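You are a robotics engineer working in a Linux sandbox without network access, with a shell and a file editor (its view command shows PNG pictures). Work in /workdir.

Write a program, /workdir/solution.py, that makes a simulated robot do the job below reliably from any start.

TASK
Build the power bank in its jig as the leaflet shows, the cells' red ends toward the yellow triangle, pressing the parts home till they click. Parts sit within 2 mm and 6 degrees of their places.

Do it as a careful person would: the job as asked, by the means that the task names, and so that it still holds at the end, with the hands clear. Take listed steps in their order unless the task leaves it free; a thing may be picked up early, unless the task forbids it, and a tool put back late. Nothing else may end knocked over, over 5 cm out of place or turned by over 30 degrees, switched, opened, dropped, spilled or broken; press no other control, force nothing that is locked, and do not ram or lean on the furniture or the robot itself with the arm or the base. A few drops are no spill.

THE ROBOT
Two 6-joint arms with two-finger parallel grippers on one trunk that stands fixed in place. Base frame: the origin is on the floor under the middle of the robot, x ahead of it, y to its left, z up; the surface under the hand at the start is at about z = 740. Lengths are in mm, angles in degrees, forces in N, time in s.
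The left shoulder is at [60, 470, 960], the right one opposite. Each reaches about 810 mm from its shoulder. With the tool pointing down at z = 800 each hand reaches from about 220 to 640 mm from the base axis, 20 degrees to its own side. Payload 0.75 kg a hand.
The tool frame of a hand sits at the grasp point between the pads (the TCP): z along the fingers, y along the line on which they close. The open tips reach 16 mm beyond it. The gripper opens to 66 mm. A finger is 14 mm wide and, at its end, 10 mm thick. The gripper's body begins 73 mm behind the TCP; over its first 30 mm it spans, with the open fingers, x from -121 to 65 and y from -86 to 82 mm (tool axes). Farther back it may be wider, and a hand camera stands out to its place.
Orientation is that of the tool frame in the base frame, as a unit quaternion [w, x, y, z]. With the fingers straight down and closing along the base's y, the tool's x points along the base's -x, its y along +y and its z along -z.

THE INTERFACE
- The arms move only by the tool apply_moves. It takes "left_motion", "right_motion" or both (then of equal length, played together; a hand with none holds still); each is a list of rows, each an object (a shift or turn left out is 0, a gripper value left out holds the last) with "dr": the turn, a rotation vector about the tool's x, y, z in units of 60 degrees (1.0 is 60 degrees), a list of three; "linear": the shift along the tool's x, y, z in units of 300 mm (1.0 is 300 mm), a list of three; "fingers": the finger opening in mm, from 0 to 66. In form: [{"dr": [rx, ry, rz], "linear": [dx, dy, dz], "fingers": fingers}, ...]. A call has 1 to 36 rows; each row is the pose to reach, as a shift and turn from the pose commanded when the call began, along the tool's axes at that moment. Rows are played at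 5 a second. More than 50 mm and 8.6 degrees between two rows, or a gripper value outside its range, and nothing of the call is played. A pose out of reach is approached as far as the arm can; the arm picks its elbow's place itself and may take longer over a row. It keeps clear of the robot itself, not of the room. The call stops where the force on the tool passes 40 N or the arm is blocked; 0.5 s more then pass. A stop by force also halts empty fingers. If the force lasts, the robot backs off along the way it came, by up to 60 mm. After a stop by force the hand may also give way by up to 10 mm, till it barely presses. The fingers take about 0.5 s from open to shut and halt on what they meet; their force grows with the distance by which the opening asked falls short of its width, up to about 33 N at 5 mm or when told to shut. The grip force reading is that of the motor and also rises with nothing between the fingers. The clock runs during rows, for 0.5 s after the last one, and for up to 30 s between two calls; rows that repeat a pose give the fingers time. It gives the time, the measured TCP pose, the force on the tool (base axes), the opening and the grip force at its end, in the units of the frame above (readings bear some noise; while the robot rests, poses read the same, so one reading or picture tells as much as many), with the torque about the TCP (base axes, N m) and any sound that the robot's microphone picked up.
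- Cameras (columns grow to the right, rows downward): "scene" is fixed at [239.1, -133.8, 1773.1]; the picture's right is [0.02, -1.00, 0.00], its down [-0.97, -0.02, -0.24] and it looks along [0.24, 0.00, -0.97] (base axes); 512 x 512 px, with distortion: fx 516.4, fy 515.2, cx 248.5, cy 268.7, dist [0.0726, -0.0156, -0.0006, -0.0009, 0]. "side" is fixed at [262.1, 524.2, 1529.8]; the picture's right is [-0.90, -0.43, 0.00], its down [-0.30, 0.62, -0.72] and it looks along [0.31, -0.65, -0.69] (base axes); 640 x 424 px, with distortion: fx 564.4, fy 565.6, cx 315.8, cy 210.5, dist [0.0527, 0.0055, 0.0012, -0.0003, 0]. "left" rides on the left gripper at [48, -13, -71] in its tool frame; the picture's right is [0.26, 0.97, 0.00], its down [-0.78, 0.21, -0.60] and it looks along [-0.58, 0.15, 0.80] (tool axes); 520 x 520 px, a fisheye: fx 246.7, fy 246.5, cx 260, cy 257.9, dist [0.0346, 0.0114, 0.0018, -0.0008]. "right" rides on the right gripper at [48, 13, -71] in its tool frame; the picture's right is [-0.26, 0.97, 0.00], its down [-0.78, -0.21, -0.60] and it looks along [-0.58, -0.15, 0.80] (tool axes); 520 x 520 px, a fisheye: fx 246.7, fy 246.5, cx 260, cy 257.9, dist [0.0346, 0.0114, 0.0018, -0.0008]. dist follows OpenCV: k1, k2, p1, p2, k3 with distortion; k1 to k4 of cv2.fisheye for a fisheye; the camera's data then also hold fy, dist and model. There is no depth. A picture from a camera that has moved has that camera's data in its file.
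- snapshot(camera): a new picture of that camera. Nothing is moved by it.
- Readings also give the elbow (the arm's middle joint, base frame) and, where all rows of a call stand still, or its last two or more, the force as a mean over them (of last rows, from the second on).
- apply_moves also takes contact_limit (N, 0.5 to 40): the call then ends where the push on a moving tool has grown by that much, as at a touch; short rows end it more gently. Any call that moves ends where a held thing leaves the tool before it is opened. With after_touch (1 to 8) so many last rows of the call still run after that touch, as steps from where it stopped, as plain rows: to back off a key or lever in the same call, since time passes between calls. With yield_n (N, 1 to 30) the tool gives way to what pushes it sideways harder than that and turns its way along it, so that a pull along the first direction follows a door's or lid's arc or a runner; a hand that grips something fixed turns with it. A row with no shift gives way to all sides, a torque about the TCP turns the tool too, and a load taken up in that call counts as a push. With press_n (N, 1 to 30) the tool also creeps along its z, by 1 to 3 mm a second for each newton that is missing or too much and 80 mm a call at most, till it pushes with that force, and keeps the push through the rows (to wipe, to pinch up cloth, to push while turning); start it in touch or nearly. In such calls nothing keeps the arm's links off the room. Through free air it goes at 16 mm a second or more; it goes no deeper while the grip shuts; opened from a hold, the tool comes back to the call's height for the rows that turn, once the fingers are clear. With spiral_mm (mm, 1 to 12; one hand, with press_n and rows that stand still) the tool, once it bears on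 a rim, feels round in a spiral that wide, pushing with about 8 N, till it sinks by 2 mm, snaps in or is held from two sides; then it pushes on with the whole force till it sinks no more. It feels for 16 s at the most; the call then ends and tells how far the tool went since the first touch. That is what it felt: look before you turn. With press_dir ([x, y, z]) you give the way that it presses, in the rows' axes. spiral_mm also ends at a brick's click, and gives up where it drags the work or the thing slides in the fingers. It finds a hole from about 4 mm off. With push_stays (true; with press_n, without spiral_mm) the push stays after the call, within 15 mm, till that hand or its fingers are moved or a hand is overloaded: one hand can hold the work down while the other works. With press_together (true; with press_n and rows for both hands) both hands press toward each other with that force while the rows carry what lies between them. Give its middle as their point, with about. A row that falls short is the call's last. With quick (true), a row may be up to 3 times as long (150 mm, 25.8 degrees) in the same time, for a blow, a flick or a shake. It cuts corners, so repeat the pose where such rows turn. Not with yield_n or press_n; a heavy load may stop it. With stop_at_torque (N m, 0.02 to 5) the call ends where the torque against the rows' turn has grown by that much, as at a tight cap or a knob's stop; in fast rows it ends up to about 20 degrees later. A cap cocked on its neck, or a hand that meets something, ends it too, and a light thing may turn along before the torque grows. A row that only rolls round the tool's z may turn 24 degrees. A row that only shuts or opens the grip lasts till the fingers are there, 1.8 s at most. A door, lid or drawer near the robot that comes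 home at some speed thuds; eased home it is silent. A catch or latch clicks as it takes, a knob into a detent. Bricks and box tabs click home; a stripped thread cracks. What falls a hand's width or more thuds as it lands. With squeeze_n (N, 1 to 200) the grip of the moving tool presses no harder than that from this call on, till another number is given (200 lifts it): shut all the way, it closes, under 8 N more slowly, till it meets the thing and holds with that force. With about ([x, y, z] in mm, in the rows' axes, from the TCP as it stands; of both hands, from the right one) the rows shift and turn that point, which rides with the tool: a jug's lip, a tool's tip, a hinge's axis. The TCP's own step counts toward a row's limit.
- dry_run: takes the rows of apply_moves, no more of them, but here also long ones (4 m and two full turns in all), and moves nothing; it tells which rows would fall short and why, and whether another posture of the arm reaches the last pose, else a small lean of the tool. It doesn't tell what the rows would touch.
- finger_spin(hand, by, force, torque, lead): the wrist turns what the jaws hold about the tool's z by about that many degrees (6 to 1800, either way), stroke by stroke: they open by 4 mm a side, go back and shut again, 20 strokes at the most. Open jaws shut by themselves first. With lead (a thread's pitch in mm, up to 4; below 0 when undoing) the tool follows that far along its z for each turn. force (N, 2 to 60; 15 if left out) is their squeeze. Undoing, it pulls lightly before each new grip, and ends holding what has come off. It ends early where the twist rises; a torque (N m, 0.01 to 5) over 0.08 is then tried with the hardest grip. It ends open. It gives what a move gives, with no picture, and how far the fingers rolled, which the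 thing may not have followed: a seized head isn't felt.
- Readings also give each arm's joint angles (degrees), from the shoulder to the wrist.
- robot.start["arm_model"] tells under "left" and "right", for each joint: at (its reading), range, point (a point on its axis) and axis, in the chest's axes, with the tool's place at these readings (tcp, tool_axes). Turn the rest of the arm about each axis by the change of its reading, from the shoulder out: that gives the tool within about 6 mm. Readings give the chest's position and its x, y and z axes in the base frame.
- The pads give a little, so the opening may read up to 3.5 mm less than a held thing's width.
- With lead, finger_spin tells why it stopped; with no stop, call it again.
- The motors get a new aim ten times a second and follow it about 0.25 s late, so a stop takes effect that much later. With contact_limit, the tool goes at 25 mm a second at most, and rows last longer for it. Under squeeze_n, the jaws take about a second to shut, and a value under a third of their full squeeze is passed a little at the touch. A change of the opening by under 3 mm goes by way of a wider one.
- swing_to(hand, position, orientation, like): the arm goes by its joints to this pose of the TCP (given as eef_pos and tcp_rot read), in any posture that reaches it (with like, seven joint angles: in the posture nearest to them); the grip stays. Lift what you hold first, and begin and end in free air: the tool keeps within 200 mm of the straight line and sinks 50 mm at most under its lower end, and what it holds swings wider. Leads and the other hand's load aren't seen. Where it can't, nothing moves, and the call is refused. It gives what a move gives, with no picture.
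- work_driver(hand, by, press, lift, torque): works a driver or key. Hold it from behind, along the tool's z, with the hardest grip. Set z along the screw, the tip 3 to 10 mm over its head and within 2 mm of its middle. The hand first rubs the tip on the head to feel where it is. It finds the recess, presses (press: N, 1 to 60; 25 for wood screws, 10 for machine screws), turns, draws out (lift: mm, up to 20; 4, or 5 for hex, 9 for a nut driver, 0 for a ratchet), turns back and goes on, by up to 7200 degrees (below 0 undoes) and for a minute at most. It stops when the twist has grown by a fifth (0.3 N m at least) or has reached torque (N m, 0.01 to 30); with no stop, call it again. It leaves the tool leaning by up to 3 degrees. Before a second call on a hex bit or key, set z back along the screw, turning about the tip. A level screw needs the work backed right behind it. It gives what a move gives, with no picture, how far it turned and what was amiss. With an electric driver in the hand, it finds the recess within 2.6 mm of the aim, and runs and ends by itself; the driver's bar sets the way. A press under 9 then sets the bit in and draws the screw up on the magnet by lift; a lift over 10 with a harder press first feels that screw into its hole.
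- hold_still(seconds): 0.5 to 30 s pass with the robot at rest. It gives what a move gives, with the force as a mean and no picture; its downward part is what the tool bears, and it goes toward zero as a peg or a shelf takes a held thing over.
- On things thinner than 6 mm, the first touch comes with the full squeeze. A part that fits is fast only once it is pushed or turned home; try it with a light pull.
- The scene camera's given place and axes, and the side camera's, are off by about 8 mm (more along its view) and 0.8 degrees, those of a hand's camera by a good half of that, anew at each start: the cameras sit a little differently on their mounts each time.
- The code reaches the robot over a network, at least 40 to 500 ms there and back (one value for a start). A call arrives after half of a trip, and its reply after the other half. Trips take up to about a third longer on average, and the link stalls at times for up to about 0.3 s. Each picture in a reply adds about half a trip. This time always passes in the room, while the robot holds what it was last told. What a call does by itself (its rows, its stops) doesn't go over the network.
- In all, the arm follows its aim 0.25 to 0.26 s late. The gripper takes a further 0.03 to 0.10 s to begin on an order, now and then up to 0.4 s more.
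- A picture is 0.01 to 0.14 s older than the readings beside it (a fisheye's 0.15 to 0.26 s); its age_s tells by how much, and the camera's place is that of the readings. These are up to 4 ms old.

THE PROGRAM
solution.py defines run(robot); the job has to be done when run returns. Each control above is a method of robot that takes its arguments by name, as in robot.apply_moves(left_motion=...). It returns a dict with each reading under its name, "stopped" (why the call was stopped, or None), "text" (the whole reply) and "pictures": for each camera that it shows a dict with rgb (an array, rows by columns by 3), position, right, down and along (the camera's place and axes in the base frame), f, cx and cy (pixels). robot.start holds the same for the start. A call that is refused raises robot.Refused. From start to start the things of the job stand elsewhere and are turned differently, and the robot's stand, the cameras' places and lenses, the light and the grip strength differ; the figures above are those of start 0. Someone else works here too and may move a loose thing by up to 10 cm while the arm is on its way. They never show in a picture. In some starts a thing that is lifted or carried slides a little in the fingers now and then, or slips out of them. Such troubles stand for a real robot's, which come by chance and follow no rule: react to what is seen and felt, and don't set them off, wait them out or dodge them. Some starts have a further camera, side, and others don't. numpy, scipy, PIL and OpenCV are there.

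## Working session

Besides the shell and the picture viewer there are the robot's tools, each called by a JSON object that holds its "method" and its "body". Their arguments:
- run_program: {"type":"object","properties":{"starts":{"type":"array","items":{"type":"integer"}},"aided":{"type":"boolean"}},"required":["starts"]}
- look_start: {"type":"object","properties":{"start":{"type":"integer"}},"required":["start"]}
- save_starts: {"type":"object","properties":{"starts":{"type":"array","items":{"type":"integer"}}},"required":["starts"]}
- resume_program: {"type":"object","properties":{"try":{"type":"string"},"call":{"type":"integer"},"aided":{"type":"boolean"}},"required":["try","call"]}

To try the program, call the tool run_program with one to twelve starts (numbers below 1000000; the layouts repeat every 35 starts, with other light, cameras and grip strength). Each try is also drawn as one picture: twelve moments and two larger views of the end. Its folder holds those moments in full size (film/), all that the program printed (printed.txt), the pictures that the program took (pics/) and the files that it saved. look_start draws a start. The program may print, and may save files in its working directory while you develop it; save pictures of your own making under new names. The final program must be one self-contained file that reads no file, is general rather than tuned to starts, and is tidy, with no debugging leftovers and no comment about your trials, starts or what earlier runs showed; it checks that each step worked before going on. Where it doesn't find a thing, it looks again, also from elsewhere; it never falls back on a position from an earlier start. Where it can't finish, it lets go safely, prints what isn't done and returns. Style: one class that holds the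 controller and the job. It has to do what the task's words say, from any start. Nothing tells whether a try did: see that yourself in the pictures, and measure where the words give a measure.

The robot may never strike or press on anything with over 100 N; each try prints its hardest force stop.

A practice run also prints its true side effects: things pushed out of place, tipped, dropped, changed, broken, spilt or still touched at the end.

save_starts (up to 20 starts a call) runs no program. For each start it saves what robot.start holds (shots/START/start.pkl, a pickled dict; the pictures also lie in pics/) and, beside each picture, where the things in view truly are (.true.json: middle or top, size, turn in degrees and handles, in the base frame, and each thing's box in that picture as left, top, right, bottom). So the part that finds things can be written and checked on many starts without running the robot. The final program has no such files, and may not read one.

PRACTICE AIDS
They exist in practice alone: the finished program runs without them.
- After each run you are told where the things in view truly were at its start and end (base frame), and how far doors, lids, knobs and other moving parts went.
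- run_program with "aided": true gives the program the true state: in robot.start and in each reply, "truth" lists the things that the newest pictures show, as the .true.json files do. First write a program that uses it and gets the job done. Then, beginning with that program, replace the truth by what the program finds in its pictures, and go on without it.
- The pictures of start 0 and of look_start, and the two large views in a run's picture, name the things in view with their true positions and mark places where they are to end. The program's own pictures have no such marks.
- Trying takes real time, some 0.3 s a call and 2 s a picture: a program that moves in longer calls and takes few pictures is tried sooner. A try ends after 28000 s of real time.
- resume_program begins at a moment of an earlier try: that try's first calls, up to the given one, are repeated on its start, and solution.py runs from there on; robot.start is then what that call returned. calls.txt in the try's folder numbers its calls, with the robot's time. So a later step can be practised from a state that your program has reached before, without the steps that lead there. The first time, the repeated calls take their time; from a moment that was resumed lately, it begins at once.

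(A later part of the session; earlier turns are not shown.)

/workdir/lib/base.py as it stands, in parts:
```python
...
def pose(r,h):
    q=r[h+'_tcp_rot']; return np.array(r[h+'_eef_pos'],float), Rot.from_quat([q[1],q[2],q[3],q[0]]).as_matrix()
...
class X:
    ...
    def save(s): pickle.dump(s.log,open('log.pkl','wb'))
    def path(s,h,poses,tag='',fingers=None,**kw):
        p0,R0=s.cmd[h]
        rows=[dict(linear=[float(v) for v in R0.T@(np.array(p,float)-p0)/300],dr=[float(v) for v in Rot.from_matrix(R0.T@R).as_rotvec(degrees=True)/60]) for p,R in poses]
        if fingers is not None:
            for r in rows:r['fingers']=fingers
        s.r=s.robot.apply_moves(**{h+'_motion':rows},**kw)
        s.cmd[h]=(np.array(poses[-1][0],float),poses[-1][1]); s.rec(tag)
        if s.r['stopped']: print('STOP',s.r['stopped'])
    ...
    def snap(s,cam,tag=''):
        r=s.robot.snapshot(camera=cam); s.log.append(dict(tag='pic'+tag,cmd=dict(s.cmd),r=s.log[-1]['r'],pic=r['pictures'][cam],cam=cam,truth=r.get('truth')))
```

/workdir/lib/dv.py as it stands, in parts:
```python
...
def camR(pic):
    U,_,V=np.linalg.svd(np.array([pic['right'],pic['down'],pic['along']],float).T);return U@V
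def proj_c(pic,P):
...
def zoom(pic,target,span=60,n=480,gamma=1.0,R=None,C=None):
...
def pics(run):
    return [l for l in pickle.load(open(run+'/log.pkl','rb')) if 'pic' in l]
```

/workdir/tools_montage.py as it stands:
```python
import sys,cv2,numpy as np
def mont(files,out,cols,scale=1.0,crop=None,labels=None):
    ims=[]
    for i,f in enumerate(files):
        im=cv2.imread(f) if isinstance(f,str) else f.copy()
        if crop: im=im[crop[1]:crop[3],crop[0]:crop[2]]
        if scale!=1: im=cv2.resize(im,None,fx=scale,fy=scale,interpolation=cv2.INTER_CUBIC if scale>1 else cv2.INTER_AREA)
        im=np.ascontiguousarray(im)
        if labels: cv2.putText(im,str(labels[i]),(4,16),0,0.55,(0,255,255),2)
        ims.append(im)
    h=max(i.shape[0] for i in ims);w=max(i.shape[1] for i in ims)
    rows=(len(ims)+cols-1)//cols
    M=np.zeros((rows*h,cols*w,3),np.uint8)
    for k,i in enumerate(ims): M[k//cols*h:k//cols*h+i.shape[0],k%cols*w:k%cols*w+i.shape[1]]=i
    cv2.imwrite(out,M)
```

View /workdir/v/a.png

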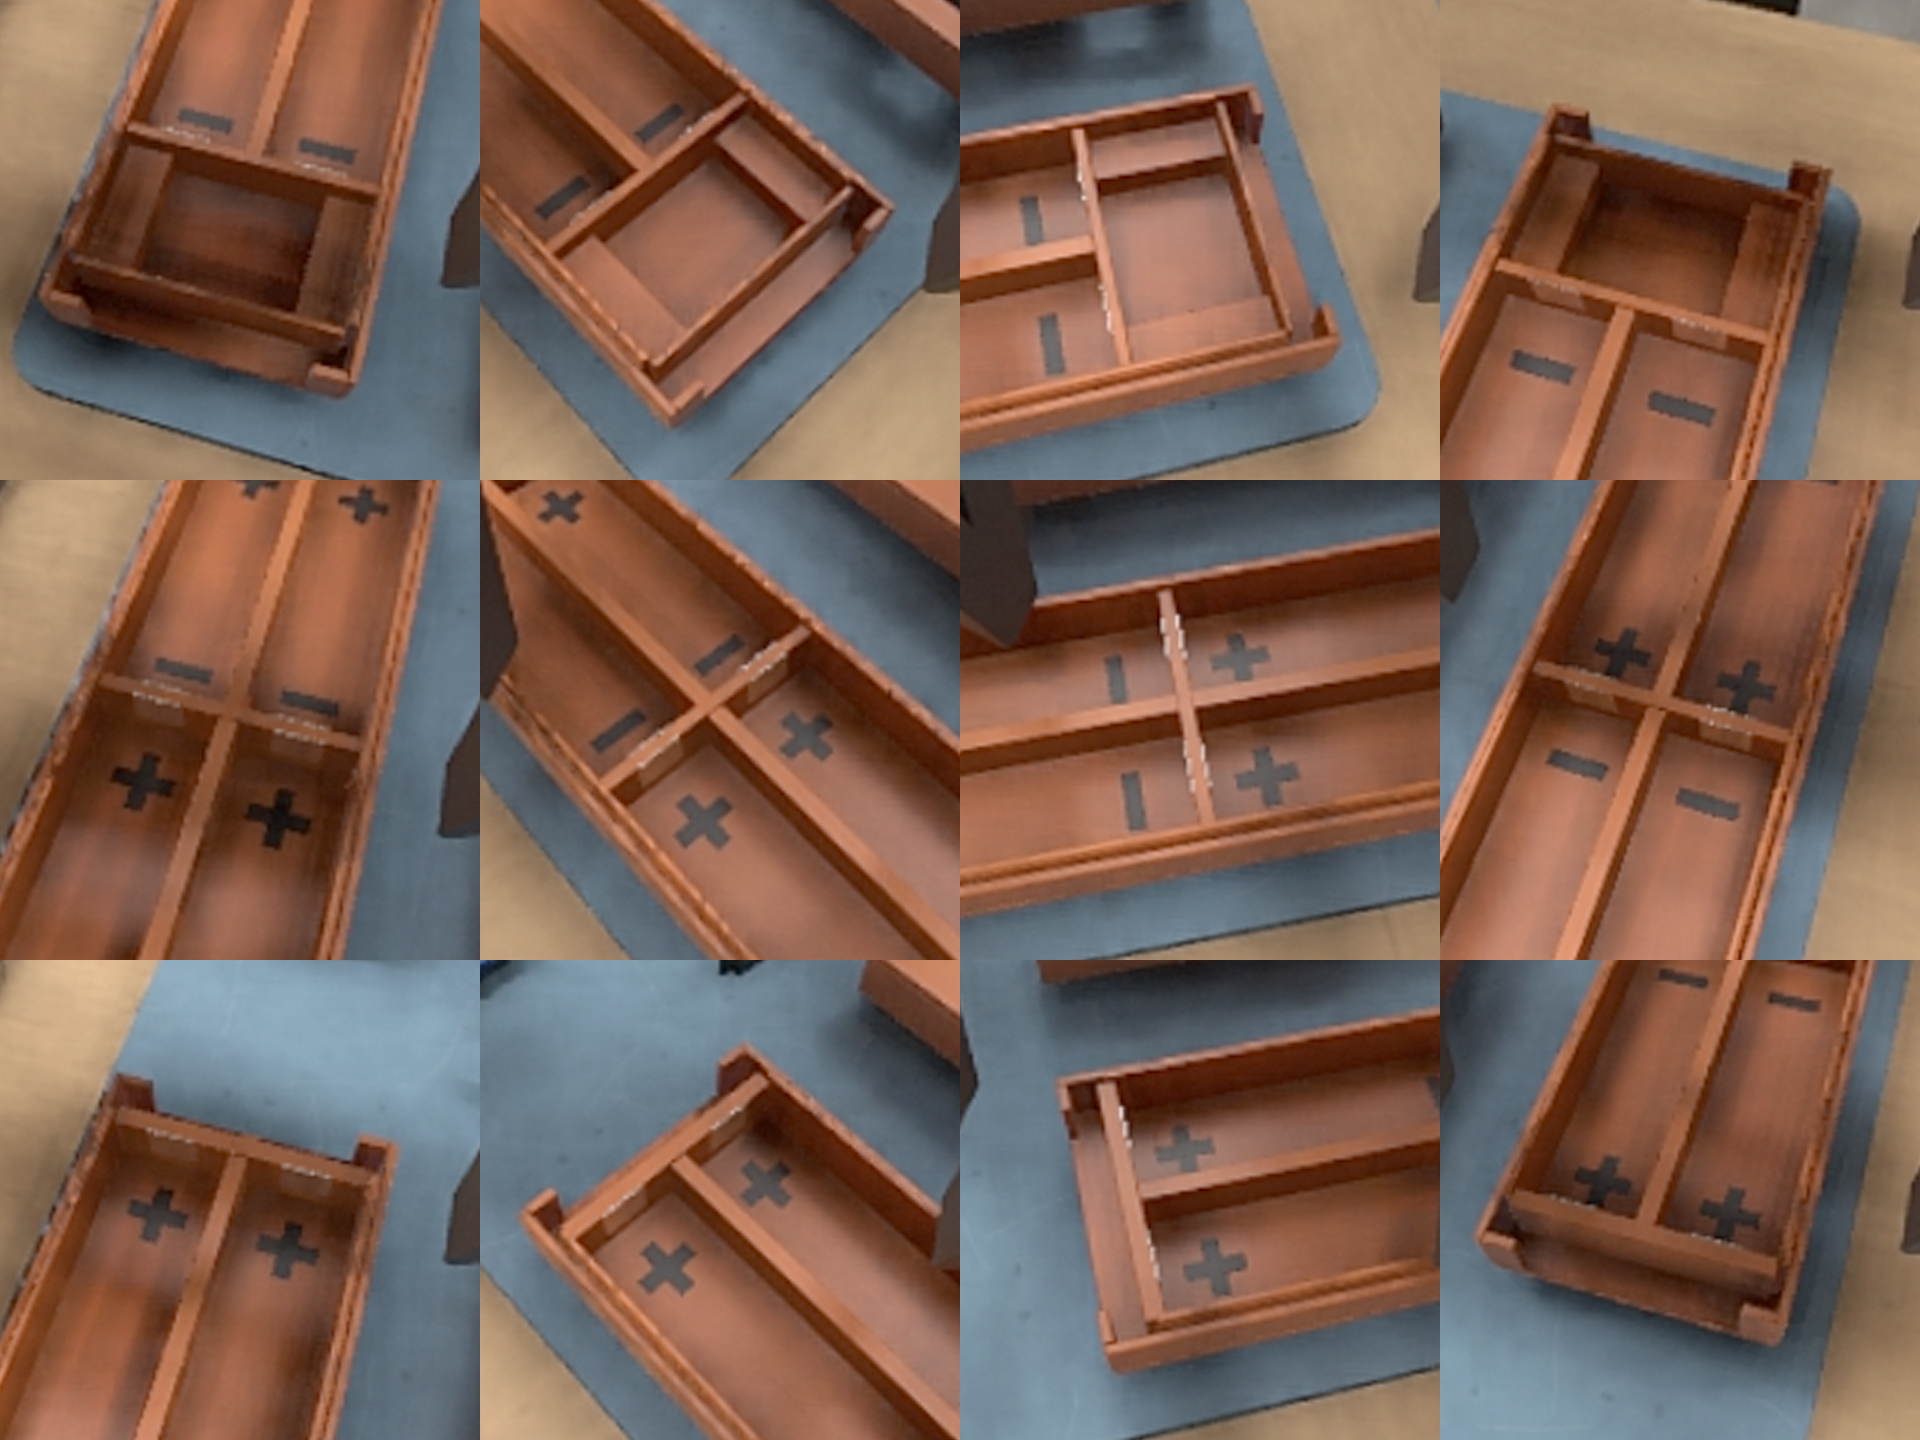

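View /workdir/v/b.png

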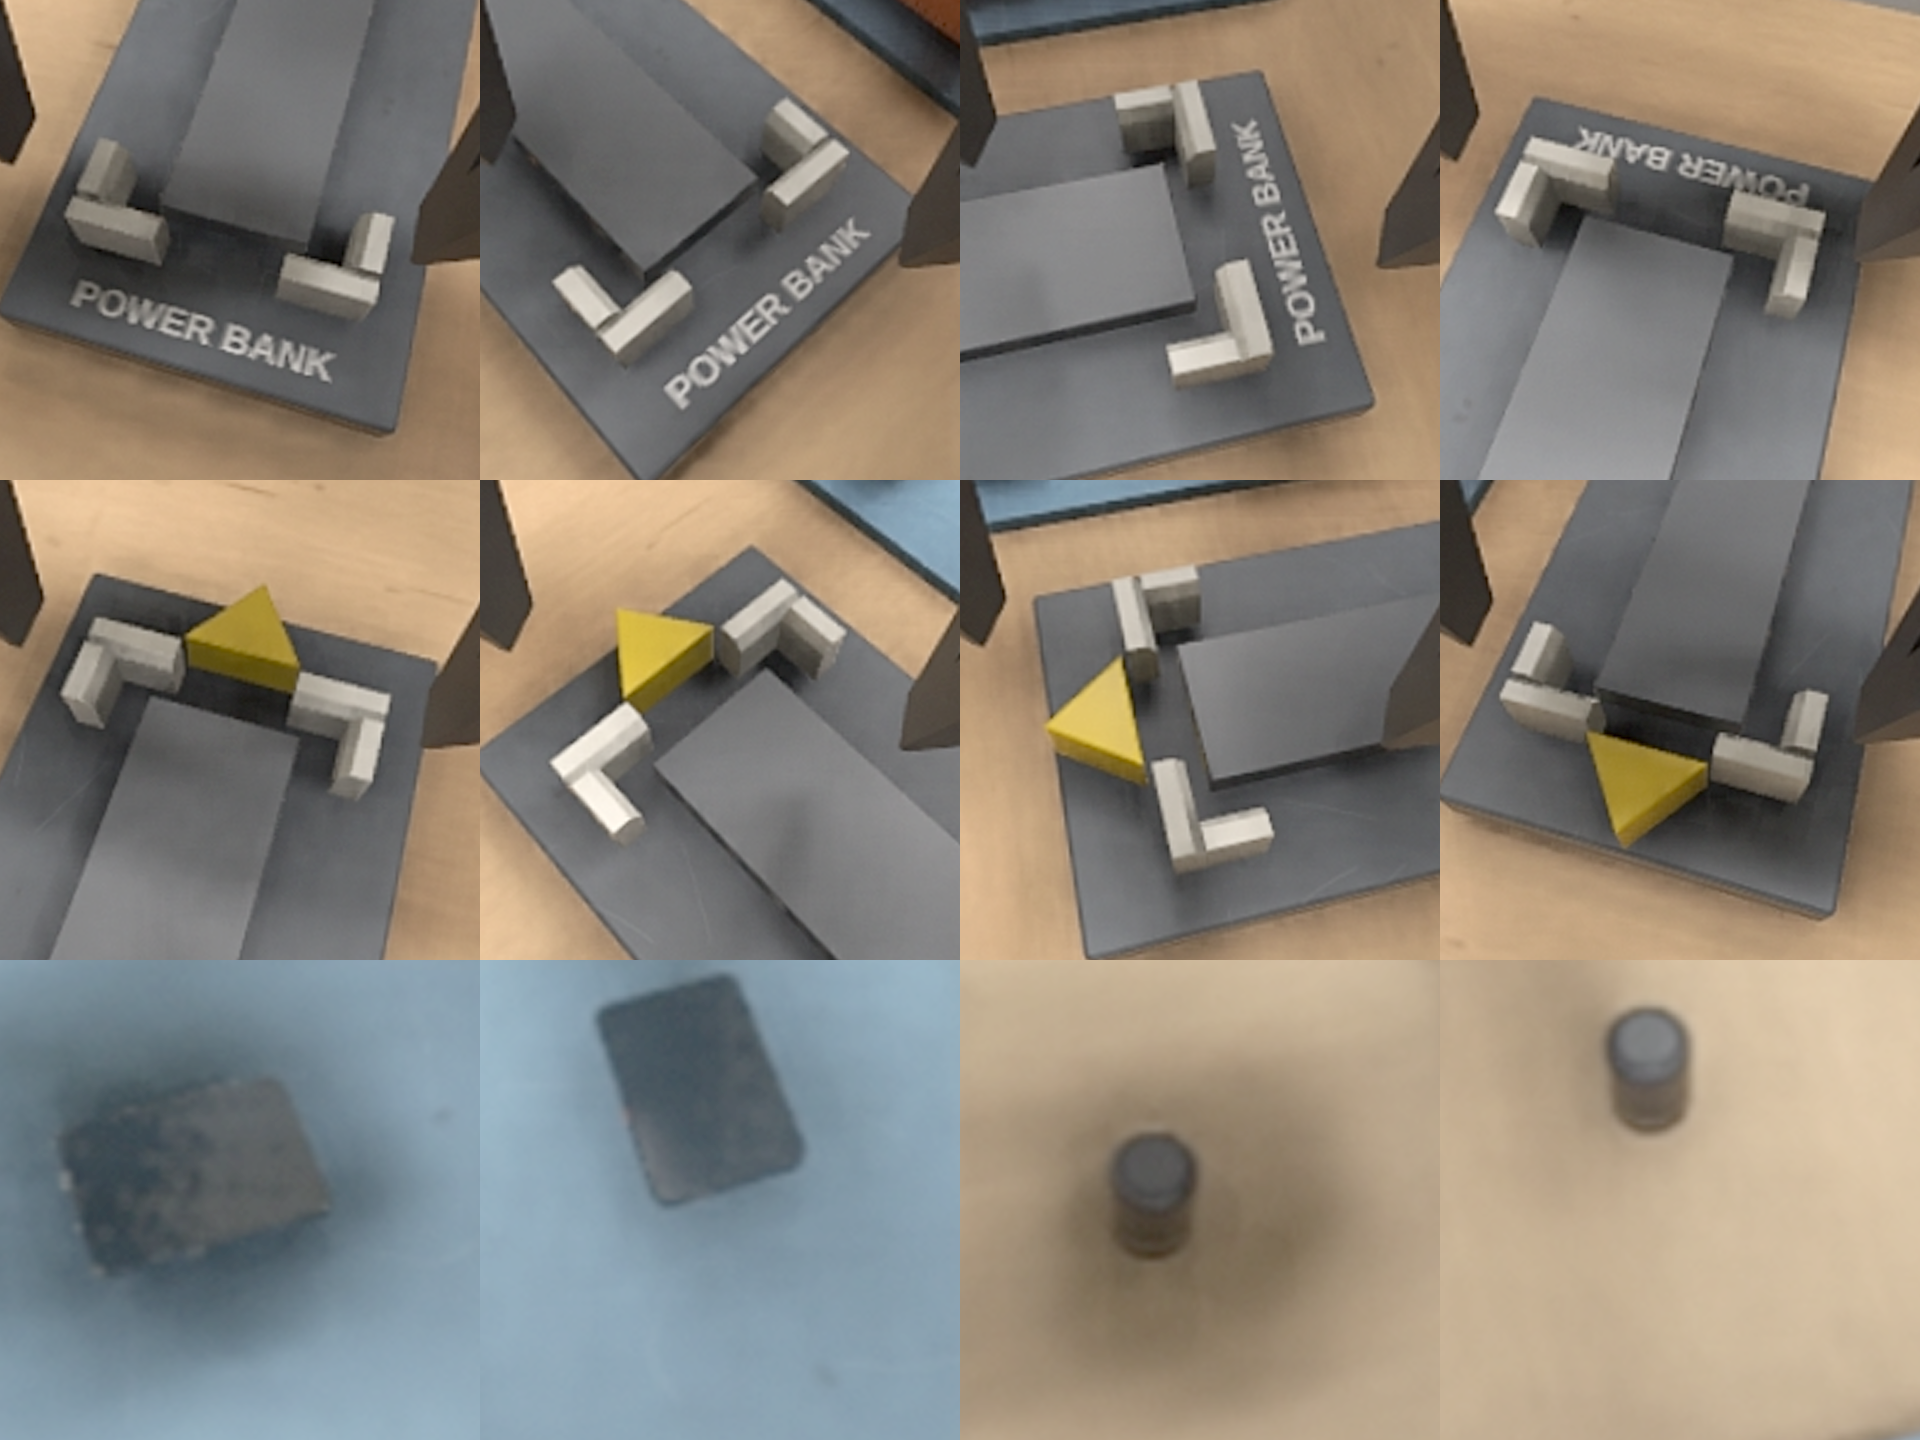

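```bash
cd /workdir
cat > sfm.py <<'E'
import sys
from lib.dv import *
import scipy.sparse as sp, scipy.sparse.linalg as spl
run=sys.argv[1];cam=sys.argv[2]
P=[l for l in pics(run) if l['cam']==cam]
G=np.array([cv2.cvtColor(l['pic']['rgb'],cv2.COLOR_RGB2GRAY) for l in P])
mask=(np.percentile(G,80,axis=0)>70).astype(np.uint8);mask=cv2.erode(mask,np.ones((11,11)))
sift=cv2.SIFT_create(contrastThreshold=0.008);F=[]
S=0.4
for l,g in zip(P,G):
    pic=l['pic'];R=camR(pic);C=np.array(pic['position']);c=np.array(l['r'][cam+'_eef_pos'])[:2]
    a=(np.arange(900)-450)*S
    W=np.stack(np.broadcast_arrays(c[0]+a[None,:],c[1]+a[:,None],750.),-1)
    uv=proj_c(pic,(W-C)@R).astype(np.float32)
    im=cv2.remap(g,uv[...,0],uv[...,1],cv2.INTER_CUBIC);m=cv2.remap(mask,uv[...,0],uv[...,1],cv2.INTER_NEAREST)
    k,d=sift.detectAndCompute(im,m);xy=np.array([p.pt for p in k])-0.25;sz=np.array([p.size for p in k])
    ok=sz<14;xy=xy[ok];d=d[ok];ang=np.array([p.angle for p in k])[ok]
    Wk=np.c_[c+(xy-450)*S,np.full(len(xy),750.)];D=(Wk-C)@R;D/=np.linalg.norm(D,axis=1)[:,None]
    F.append((Wk,d,D,ang))
print([len(f[0]) for f in F])
M=[]
bf=cv2.BFMatcher()
for i in range(len(P)):
  for j in range(i):
    if np.linalg.norm(np.array(P[i]['r'][cam+'_eef_pos'])-P[j]['r'][cam+'_eef_pos'])>200:continue
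    dist=np.linalg.norm(F[i][0][:,None]-F[j][0][None],axis=2)<35
    dist&=abs((F[i][3][:,None]-F[j][3][None]+180)%360-180)<35
    m=bf.knnMatch(F[i][1],F[j][1],2,mask=dist.astype(np.uint8))
    m=np.array([(a[0].queryIdx,a[0].trainIdx) for a in m if len(a)==2 and a[0].distance<.7*a[1].distance])
    if len(m)<12:continue
    a,b=F[i][2][m[:,0]],F[j][2][m[:,1]]
    E,inl=cv2.findEssentialMat(a[:,:2]/a[:,2:],b[:,:2]/b[:,2:],np.eye(3),cv2.RANSAC,.999,.004)
    if inl is None or inl.sum()<12:continue
    for u,v in m[inl.ravel()>0]:M.append((i,j,*F[i][2][u],*F[j][2][v]))
M=np.array(M);print(len(M),np.bincount(M[:,:2].astype(int).ravel()))
I,J=M[:,0].astype(int),M[:,1].astype(int);A,B=M[:,2:5],M[:,5:8]
R0=np.array([camR(l['pic']) for l in P]);C0=np.array([l['pic']['position'] for l in P]);n=len(P)
def res(x):
    x=x.reshape(n,6);R=Rot.from_rotvec(x[:,3:]).as_matrix()@R0;C=C0+x[:,:3]
    a=np.einsum('nij,nj->ni',R[I],A);b=np.einsum('nij,nj->ni',R[J],B);t=C[J]-C[I];t/=np.linalg.norm(t,axis=1)[:,None]
    ca,cb=np.cross(t,a),np.cross(t,b)
    return (ca*b).sum(1)/np.sqrt((ca**2).sum(1)+(cb**2).sum(1))*247
x=np.zeros(n*6);sig=np.tile([8,8,8,.06,.06,.06],n)
for it,s in enumerate([20,15,10,8,6,4,3,2,2,1.5,1,1,.7,.7,.5,.5,.5,.5]):
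    r=res(x);Jm=np.zeros((len(r),n*6))
    for k in range(n*6):
        d=np.zeros(n*6);d[k]=1e-5;Jm[:,k]=(res(x+d)-r)/1e-5
    w=1/(1+(r/s)**2)**2/max(s,.5)**2
    x-=np.linalg.solve(Jm.T@(Jm*w[:,None])+np.diag(1/sig**2),Jm.T@(w*r)+x/sig**2)
print('med',np.median(abs(res(x))))
x=x.reshape(n,6);R=Rot.from_rotvec(x[:,3:]).as_matrix()@R0;C=C0+x[:,:3]
pickle.dump((R,C),open(run+'/sfm_%s.pkl'%cam,'wb'))
for l,v,r in zip(P,x,R0):print(l['tag'],v[:3],np.degrees(v[3:]),np.degrees(r.T@v[3:]))
E
time python3 sfm.py runs/007_start22 left
```

```text
[1218, 1266, 1326, 1343, 1739, 1580, 1400, 1299, 896, 1312, 1463, 1627, 1404, 1763, 1732, 1315, 1431, 974, 1277, 1431, 1388, 1707, 1866, 1549, 1174, 1365, 771, 1541, 1395, 1236, 1423, 1535, 1318, 1157, 1125, 984, 1859, 2060, 1009, 1416]
17466 [ 677  687 1083  573 1130  973  814  708  513 1044 1296 1078  867 1001 1233 1114 1089  573 1003  838  889  712 1324 1201  769  906  458  751  793  875 1001  927  884  652  678  482 1112 1003  455
  766]
med 0.278832323455872
pic280_200_0 [ 2.99 -1.29 -0.56] [ 0.19 -0.02  0.61] [-0.07  0.51 -0.38]
pic365_200_0 [ 2.5  -2.9   0.97] [-0.12 -0.01  0.51] [ 0.03  0.21 -0.48]
pic450_200_0 [ 2.41 -4.42  2.4 ] [-0.47 -0.07  0.28] [ 0.05 -0.21 -0.51]
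pic260_93_0 [ 1.79 -0.01 -2.79] [0.35 0.28 0.54] [ 0.18  0.65 -0.19]
pic330_93_0 [ 1.23 -0.72 -1.12] [-0.06  0.35  0.32] [ 0.35  0.21 -0.23]
pic400_93_0 [ 0.87 -2.1   0.31] [-0.35  0.33  0.13] [ 0.41 -0.13 -0.26]
pic480_93_0 [ 0.64 -2.86  1.43] [-0.67  0.15 -0.3 ] [ 0.32 -0.67 -0.12]
pic441_30_0 [-0.51 -2.67  0.11] [-0.29  0.57 -0.39] [ 0.63 -0.34  0.24]
pic547_72_0 [ 1.08 -4.09  3.61] [-0.51  0.36 -0.26] [ 0.51 -0.4  -0.18]
pic280_200_-60 [ 0.13  0.21 -0.77] [-0.12 -0.02  0.62] [-0.1   0.31 -0.54]
pic365_200_-60 [ 0.02 -1.27  0.85] [-0.29  0.12  0.5 ] [-0.12  0.07 -0.57]
pic450_200_-60 [-0.15 -3.38  2.17] [-0.42  0.05  0.36] [-0.26 -0.05 -0.49]
pic260_93_-60 [-1.2   1.16 -2.2 ] [0.24 0.44 0.48] [ 0.48  0.17 -0.46]
pic330_93_-60 [-1.61 -0.02 -1.12] [-0.06  0.43  0.39] [ 0.26 -0.05 -0.52]
pic400_93_-60 [-1.57 -1.34 -0.1 ] [-0.25  0.41  0.14] [ 0.12 -0.3  -0.39]
pic480_93_-60 [-1.78 -2.13  0.79] [-0.51  0.4  -0.15] [-0.09 -0.61 -0.26]
pic441_30_-60 [-2.34 -1.28 -0.26] [-0.38  0.59 -0.42] [ 0.15 -0.79 -0.07]
pic547_72_-60 [-1.9  -3.05  1.46] [-0.62  0.27 -0.26] [-0.26 -0.59 -0.33]
pic280_200_-120 [-0.11  3.51 -1.  ] [-0.11  0.18  0.67] [-0.15  0.29 -0.63]
pic365_200_-120 [-0.41  1.16  1.21] [-0.09  0.24  0.52] [-0.14  0.15 -0.54]
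pic450_200_-120 [-0.11 -0.49  2.37] [-0.39  0.23  0.29] [-0.43  0.08 -0.3 ]
pic260_93_-120 [-1.17  4.63 -2.34] [0.05 0.52 0.42] [-0.09 -0.17 -0.64]
pic330_93_-120 [-1.53  2.9  -1.32] [-0.01  0.63  0.34] [-0.17 -0.29 -0.63]
pic400_93_-120 [-1.88  1.46 -0.57] [-0.11  0.5   0.1 ] [-0.24 -0.31 -0.35]
pic480_93_-120 [-1.69  0.2   0.49] [-0.45  0.37 -0.09] [-0.53 -0.25 -0.07]
pic441_30_-120 [-2.52  0.72 -1.23] [-0.29  0.63 -0.49] [-0.44 -0.72  0.07]
pic547_72_-120 [-1.21 -0.4   1.51] [-0.56  0.43 -0.24] [-0.69 -0.26 -0.12]
pic280_200_-180 [ 1.48  5.08 -0.81] [ 0.42 -0.09  0.7 ] [ 0.2   0.11 -0.79]
pic365_200_-180 [2.31 2.94 0.87] [0.1  0.27 0.54] [-0.23  0.19 -0.53]
pic450_200_-180 [2.12 1.32 2.34] [-0.26  0.22  0.29] [-0.29  0.33 -0.11]
pic260_93_-180 [ 1.22  6.45 -2.84] [0.27 0.65 0.43] [-0.56 -0.09 -0.6 ]
pic330_93_-180 [ 0.63  3.88 -1.19] [0.34 0.41 0.34] [-0.31 -0.14 -0.53]
pic400_93_-180 [ 0.69  3.08 -0.43] [-0.07  0.54  0.13] [-0.54  0.02 -0.15]
pic480_93_-180 [0.88 1.41 0.99] [-0.25  0.39 -0.16] [-0.44  0.02  0.21]
pic441_30_-180 [-0.5   1.99 -1.04] [-0.27  0.62 -0.33] [-0.67 -0.12  0.33]
pic547_72_-180 [0.4  0.7  1.05] [-0.35  0.42 -0.28] [-0.54  0.13  0.27]
pichi [-2.04 -1.6   0.55] [-0.76  0.32  0.03] [-0.65 -0.39 -0.32]
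pichi [ 0.36 -4.97  1.35] [-0.48  0.14  0.01] [ 0.26 -0.34 -0.26]
picup [ 0.69  0.16 -3.82] [0.59 0.47 0.37] [0.31 0.78 0.12]
picup [-0.22 -1.96 -1.32] [-0.22  0.56 -0.25] [ 0.6  -0.21  0.17]
real	4m11.788s
user	3m56.076s
sys	0m22.742s
```

```bash
cd /workdir; cat > an4.py <<'E'
from lib.dv import *; from lib.kin import *; from lib.base import pose
from scipy.optimize import least_squares
run='runs/007_start22';cam='left'
L=pickle.load(open(run+'/log.pkl','rb'));K=Kin(L[0]['r']['arm_model'][cam])
P=[l for l in pics(run) if l['cam']==cam];Rs,Cs=pickle.load(open(run+'/sfm_left.pkl','rb'))
R0=np.array([camR(l['pic']) for l in P]);C0=np.array([l['pic']['position'] for l in P])
T=[pose(l['r'],cam) for l in P]
print('mount',np.mean([R.T@(c-p) for (p,R),c in zip(T,C0)],0),np.std([R.T@(c-p) for (p,R),c in zip(T,C0)],0))
Rm=Rot.from_matrix([R.T@r for (p,R),r in zip(T,R0)]).mean().as_matrix();print(np.array2string(Rm.T,precision=4))
Q=np.array([K.ik(p,R,np.radians(l['r'][cam+'_joint angles'])[IDX]) for (p,R),l in zip(T,P)])
dirs=[]
def chain(q):
    p,R,J=K.fk(q);return J
def model(x,i,nf):
    q=Q[i];p,R,J=K.fk(q)
    dq=x[:6].copy()
    if nf>=1: dq+=x[19:25]*J[2]/500
    p2,R2,_=K.fk(q+dq)
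    C=p2+R2@(R.T@(C0[i]-p)+x[6:9]);Rc=R2@Rot.from_rotvec(x[9:12]).as_matrix()@R.T@R0[i]
    return C,Rc
def res(x,nf):
    G=Rot.from_rotvec(x[15:18]).as_matrix();o=[];c0=Cs.mean(0)
    for i in range(len(P)):
        C,Rc=model(x,i,nf)
        o.append(np.r_[G@(Cs[i]-c0)*(1+x[18])+c0+x[12:15]-C,np.degrees(Rot.from_matrix(G@Rs[i]@Rc.T).as_rotvec())*3])
    return np.array(o)
for nf in(0,1):
    sig=np.r_[[.04]*6,[4]*3,[.02]*3,[30]*3,[.1]*3,.02,[.03]*6]
    s=least_squares(lambda x:np.r_[res(x,nf).ravel()/.3,x/sig],np.zeros(25),x_scale=sig);x=s.x
    r=res(x,nf);print('dq',np.degrees(x[:6]),'mount',x[6:9],np.degrees(x[9:12]),'g',x[12:15],np.degrees(x[15:18]),x[18]*100,'flex',np.degrees(x[19:]));print('rms',r.std(0)*[1,1,1,1/3,1/3,1/3])
print(r[:12]*[1,1,1,1/3,1/3,1/3])
E
python3 an4.py
```

```text
mount [ 48.06 -12.92 -70.49] [0.46 0.27 0.16]
[[ 0.2558  0.9667 -0.0007]
 [-0.776   0.2049 -0.5965]
 [-0.5765  0.1532  0.8026]]
dq [-0.09 -0.    0.13  2.01  0.08 -0.06] mount [ 0.09 -2.49  0.1 ] [ 0.08 -0.11  0.16] g [-4.13 -1.83 -0.73] [-0.87  1.06  0.7 ] 0.39983544218414035 flex [0. 0. 0. 0. 0. 0.]
rms [0.26 0.32 0.28 0.11 0.08 0.05]
dq [-0.09 -0.4   0.43  1.99  0.27 -0.05] mount [ 0.14 -2.51  0.14] [ 0.08 -0.11  0.16] g [-3.97 -1.95  0.52] [-0.87  1.04  0.7 ] 0.49107917233633686 flex [ 0.   -0.31  0.81 -0.11 -0.71 -0.  ]
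rms [0.24 0.32 0.28 0.11 0.08 0.05]
[[-0.02 -0.17  0.13  0.08 -0.01 -0.07]
 [-0.14 -0.18  0.07  0.06  0.02 -0.01]
 [ 0.11 -0.2  -0.08 -0.01 -0.03  0.  ]
 [ 0.2  -0.08 -0.34  0.09  0.01  0.05]
 [-0.06  0.5   0.01 -0.08  0.08 -0.05]
 [-0.07  0.35  0.13 -0.13  0.06 -0.03]
 [-0.04  0.69 -0.25 -0.18 -0.11 -0.11]
 [-0.15 -0.34  0.09  0.04  0.12 -0.01]
 [ 0.48 -0.11  0.82  0.01  0.15  0.04]
 [ 0.05  0.06 -0.17 -0.17 -0.14 -0.05]
 [ 0.12  0.24  0.04 -0.05  0.03 -0.02]
 [ 0.05 -0.43  0.05  0.1  -0.02  0.07]]
```

```bash
cd /workdir
cat > solution.py <<'E'
import sys; sys.path.insert(0,'/workdir')
from lib.ctl import *
np.set_printoptions(precision=2,suppress=True,linewidth=200)
def run(robot):
    x=Y(robot)
    x.go('right',[300,-350,950],ori())
    h='left'
    x.go(h,[400,330,830],ori())
    for g in (66,50,40,30,20,10,0):
        x.path(h,[x.cmd[h]]*4,fingers=g);x.snap(h,'gap%d'%g);print(g,x.r['left_finger_gap'],x.r['left_grasp_force'])
    x.go(h,[480,260,900],ori(8,40),fingers=66)
    a=np.radians(8);f=np.array([np.cos(a),np.sin(a),0]);s=np.array([-np.sin(a),np.cos(a),0])
    c=np.array([682,249,873.]);up=f*np.cos(np.radians(54))+[0,0,np.sin(np.radians(54))];n=-f*np.sin(np.radians(54))+[0,0,np.cos(np.radians(54))]
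    for u,v in ((150,-40),(50,-40),(-50,-40),(-150,-40),(-150,40),(-50,40),(100,-125),(-100,-125)):
        p=c+s*u+up*v+n*50
        x.go(h,p,ori(8,35));x.snap(h,'leaf');print(x.r['left_force'],pose(x.r,h)[0]-p)
    x.go(h,[480,260,900],ori(8,40))
    x.go(h,[330,100,900],ori(0));x.go('right',[330,-100,880],ori(0))
    R=Rot.from_euler('x',50,degrees=True).as_matrix()@ori(0)
    x.go('right',[330,-100,860],ori(0),fingers=30)
    RL=Rot.from_euler('x',-50,degrees=True).as_matrix()@ori(-90)
    x.go(h,[330,60,860],RL)
    for yaw in (0,45,90,135):
        x.go('right',[330,-100,860],ori(yaw),fingers=30)
        x.go(h,[330,-40,830],RL);x.snap(h,'fing%d'%yaw);x.snap('right','fingr%d'%yaw)
        x.go(h,[330,60,860],RL)
    x.save()
E
```

```text
(no output)
```

{"method": "run_program", "body": {"starts": [16]}}

```text
start 16: the program ran to its end; ended at 67 s after 58 calls; force stops 1, the hardest at 40 N; side effects: none; picture: runs/008_start16/film.png
truly, at the start (base frame, mm): lower shell middle [315.0, 90.0, 760.0], turned -91.0 degrees; upper shell middle [313.0, 10.0, 759.0], turned -91.0 degrees; lithium cell middle [258.0, -63.0, 754.0], turned -91.0 degrees; lithium cell middle [422.0, -199.0, 749.0], turned 107.0 degrees; lithium cell middle [609.0, -109.0, 749.0], turned -155.0 degrees; lithium cell middle [243.0, -123.0, 755.0], turned 94.0 degrees; charge board middle [467.0, 87.0, 755.0], turned -91.0 degrees; charge indicator middle [466.0, 29.0, 758.0], turned -91.0 degrees; power button middle [532.0, -186.0, 747.0], turned -134.0 degrees; indicator window middle [464.0, -60.0, 755.0], turned -91.0 degrees; port panel middle [541.0, -42.0, 749.0], turned -113.0 degrees; torch panel middle [421.0, -49.0, 754.0], turned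 149.0 degrees; power bank jig middle [365.0, 200.0, 753.0], turned -90.0 degrees; power bank parts board middle [365.0, -19.0, 751.0], turned -91.0 degrees; replacement screen middle [305.0, -283.0, 754.0], turned -90.0 degrees; power bank leaflet middle [682.0, 249.0, 873.0], turned -82.0 degrees
truly, at the end (base frame, mm): lower shell middle [315.0, 90.0, 760.0], turned -91.0 degrees; upper shell middle [313.0, 10.0, 759.0], turned -91.0 degrees; lithium cell middle [258.0, -63.0, 754.0], turned -91.0 degrees; lithium cell middle [422.0, -199.0, 749.0], turned 107.0 degrees; lithium cell middle [609.0, -109.0, 749.0], turned -155.0 degrees; lithium cell middle [243.0, -123.0, 755.0], turned 94.0 degrees; charge board middle [467.0, 87.0, 755.0], turned -91.0 degrees; charge indicator middle [466.0, 29.0, 758.0], turned -91.0 degrees; power button middle [532.0, -186.0, 747.0], turned -134.0 degrees; indicator window middle [464.0, -60.0, 755.0], turned -91.0 degrees; port panel middle [541.0, -42.0, 749.0], turned -113.0 degrees; torch panel middle [421.0, -49.0, 754.0], turned 149.0 degrees; power bank jig middle [365.0, 200.0, 753.0], turned -90.0 degrees; power bank parts board middle [365.0, -19.0, 751.0], turned -91.0 degrees; replacement screen middle [305.0, -283.0, 754.0], turned -90.0 degrees; pressure plate middle [465.0, -283.0, 757.0], turned -90.0 degrees
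66 66.0 0.1
50 49.6 0.0
40 40.0 0.1
30 30.3 0.0
20 20.1 0.1
10 9.8 0.2
0 0.0 16.5
[-12.0, 2.4, 3.3] [-3.28 -0.04  4.47]
[-13.3, 6.4, 1.8] [-2.2   2.39  3.57]
[-16.2, 11.3, 1.3] [-2.22  3.22  0.47]
[1.7, -1.2, 2.3] [-3.24 11.34  0.57]
[-6.2, 5.7, 3.5] [-51.1    5.2  -65.15]
[20.0, -13.2, -4.0] [-51.18   2.57 -84.65]
[11.6, -12.4, 5.6] [-38.07 -17.37 -41.16]
STOP stopped in row 4 (left hand): the force on the tool passed its limit at 40 N (the readings are from after the stop); the commanded pose is now the measured one
[3.5, -7.5, 1.7] [-62.2  174.18 -42.66]
```

```bash
cd /workdir; cat runs/008_start16/printed.txt|head -8; python3 -c "
from lib.dv import *
P=pics('runs/008_start16')
ims=[l['pic']['rgb'][::-1,::-1,::-1][190:430,110:410] for l in P if 'leaf' in l['tag']]
mont(ims[:6],'v/a.png',3,scale=2.2)
g=lambda a:(255*(a/255.)**.55).astype(np.uint8)
ims=[g(l['pic']['rgb'][::-1,::-1,::-1]) for l in P if l['tag'][3:] in('fing0','fing45','fing90','gap66','gap20','gap0')]
mont(ims,'v/b.png',3,scale=1.25)
"
```

```text
66 66.0 0.1
50 49.6 0.0
40 40.0 0.1
30 30.3 0.0
20 20.1 0.1
10 9.8 0.2
0 0.0 16.5
[-12.0, 2.4, 3.3] [-3.28 -0.04  4.47]
```

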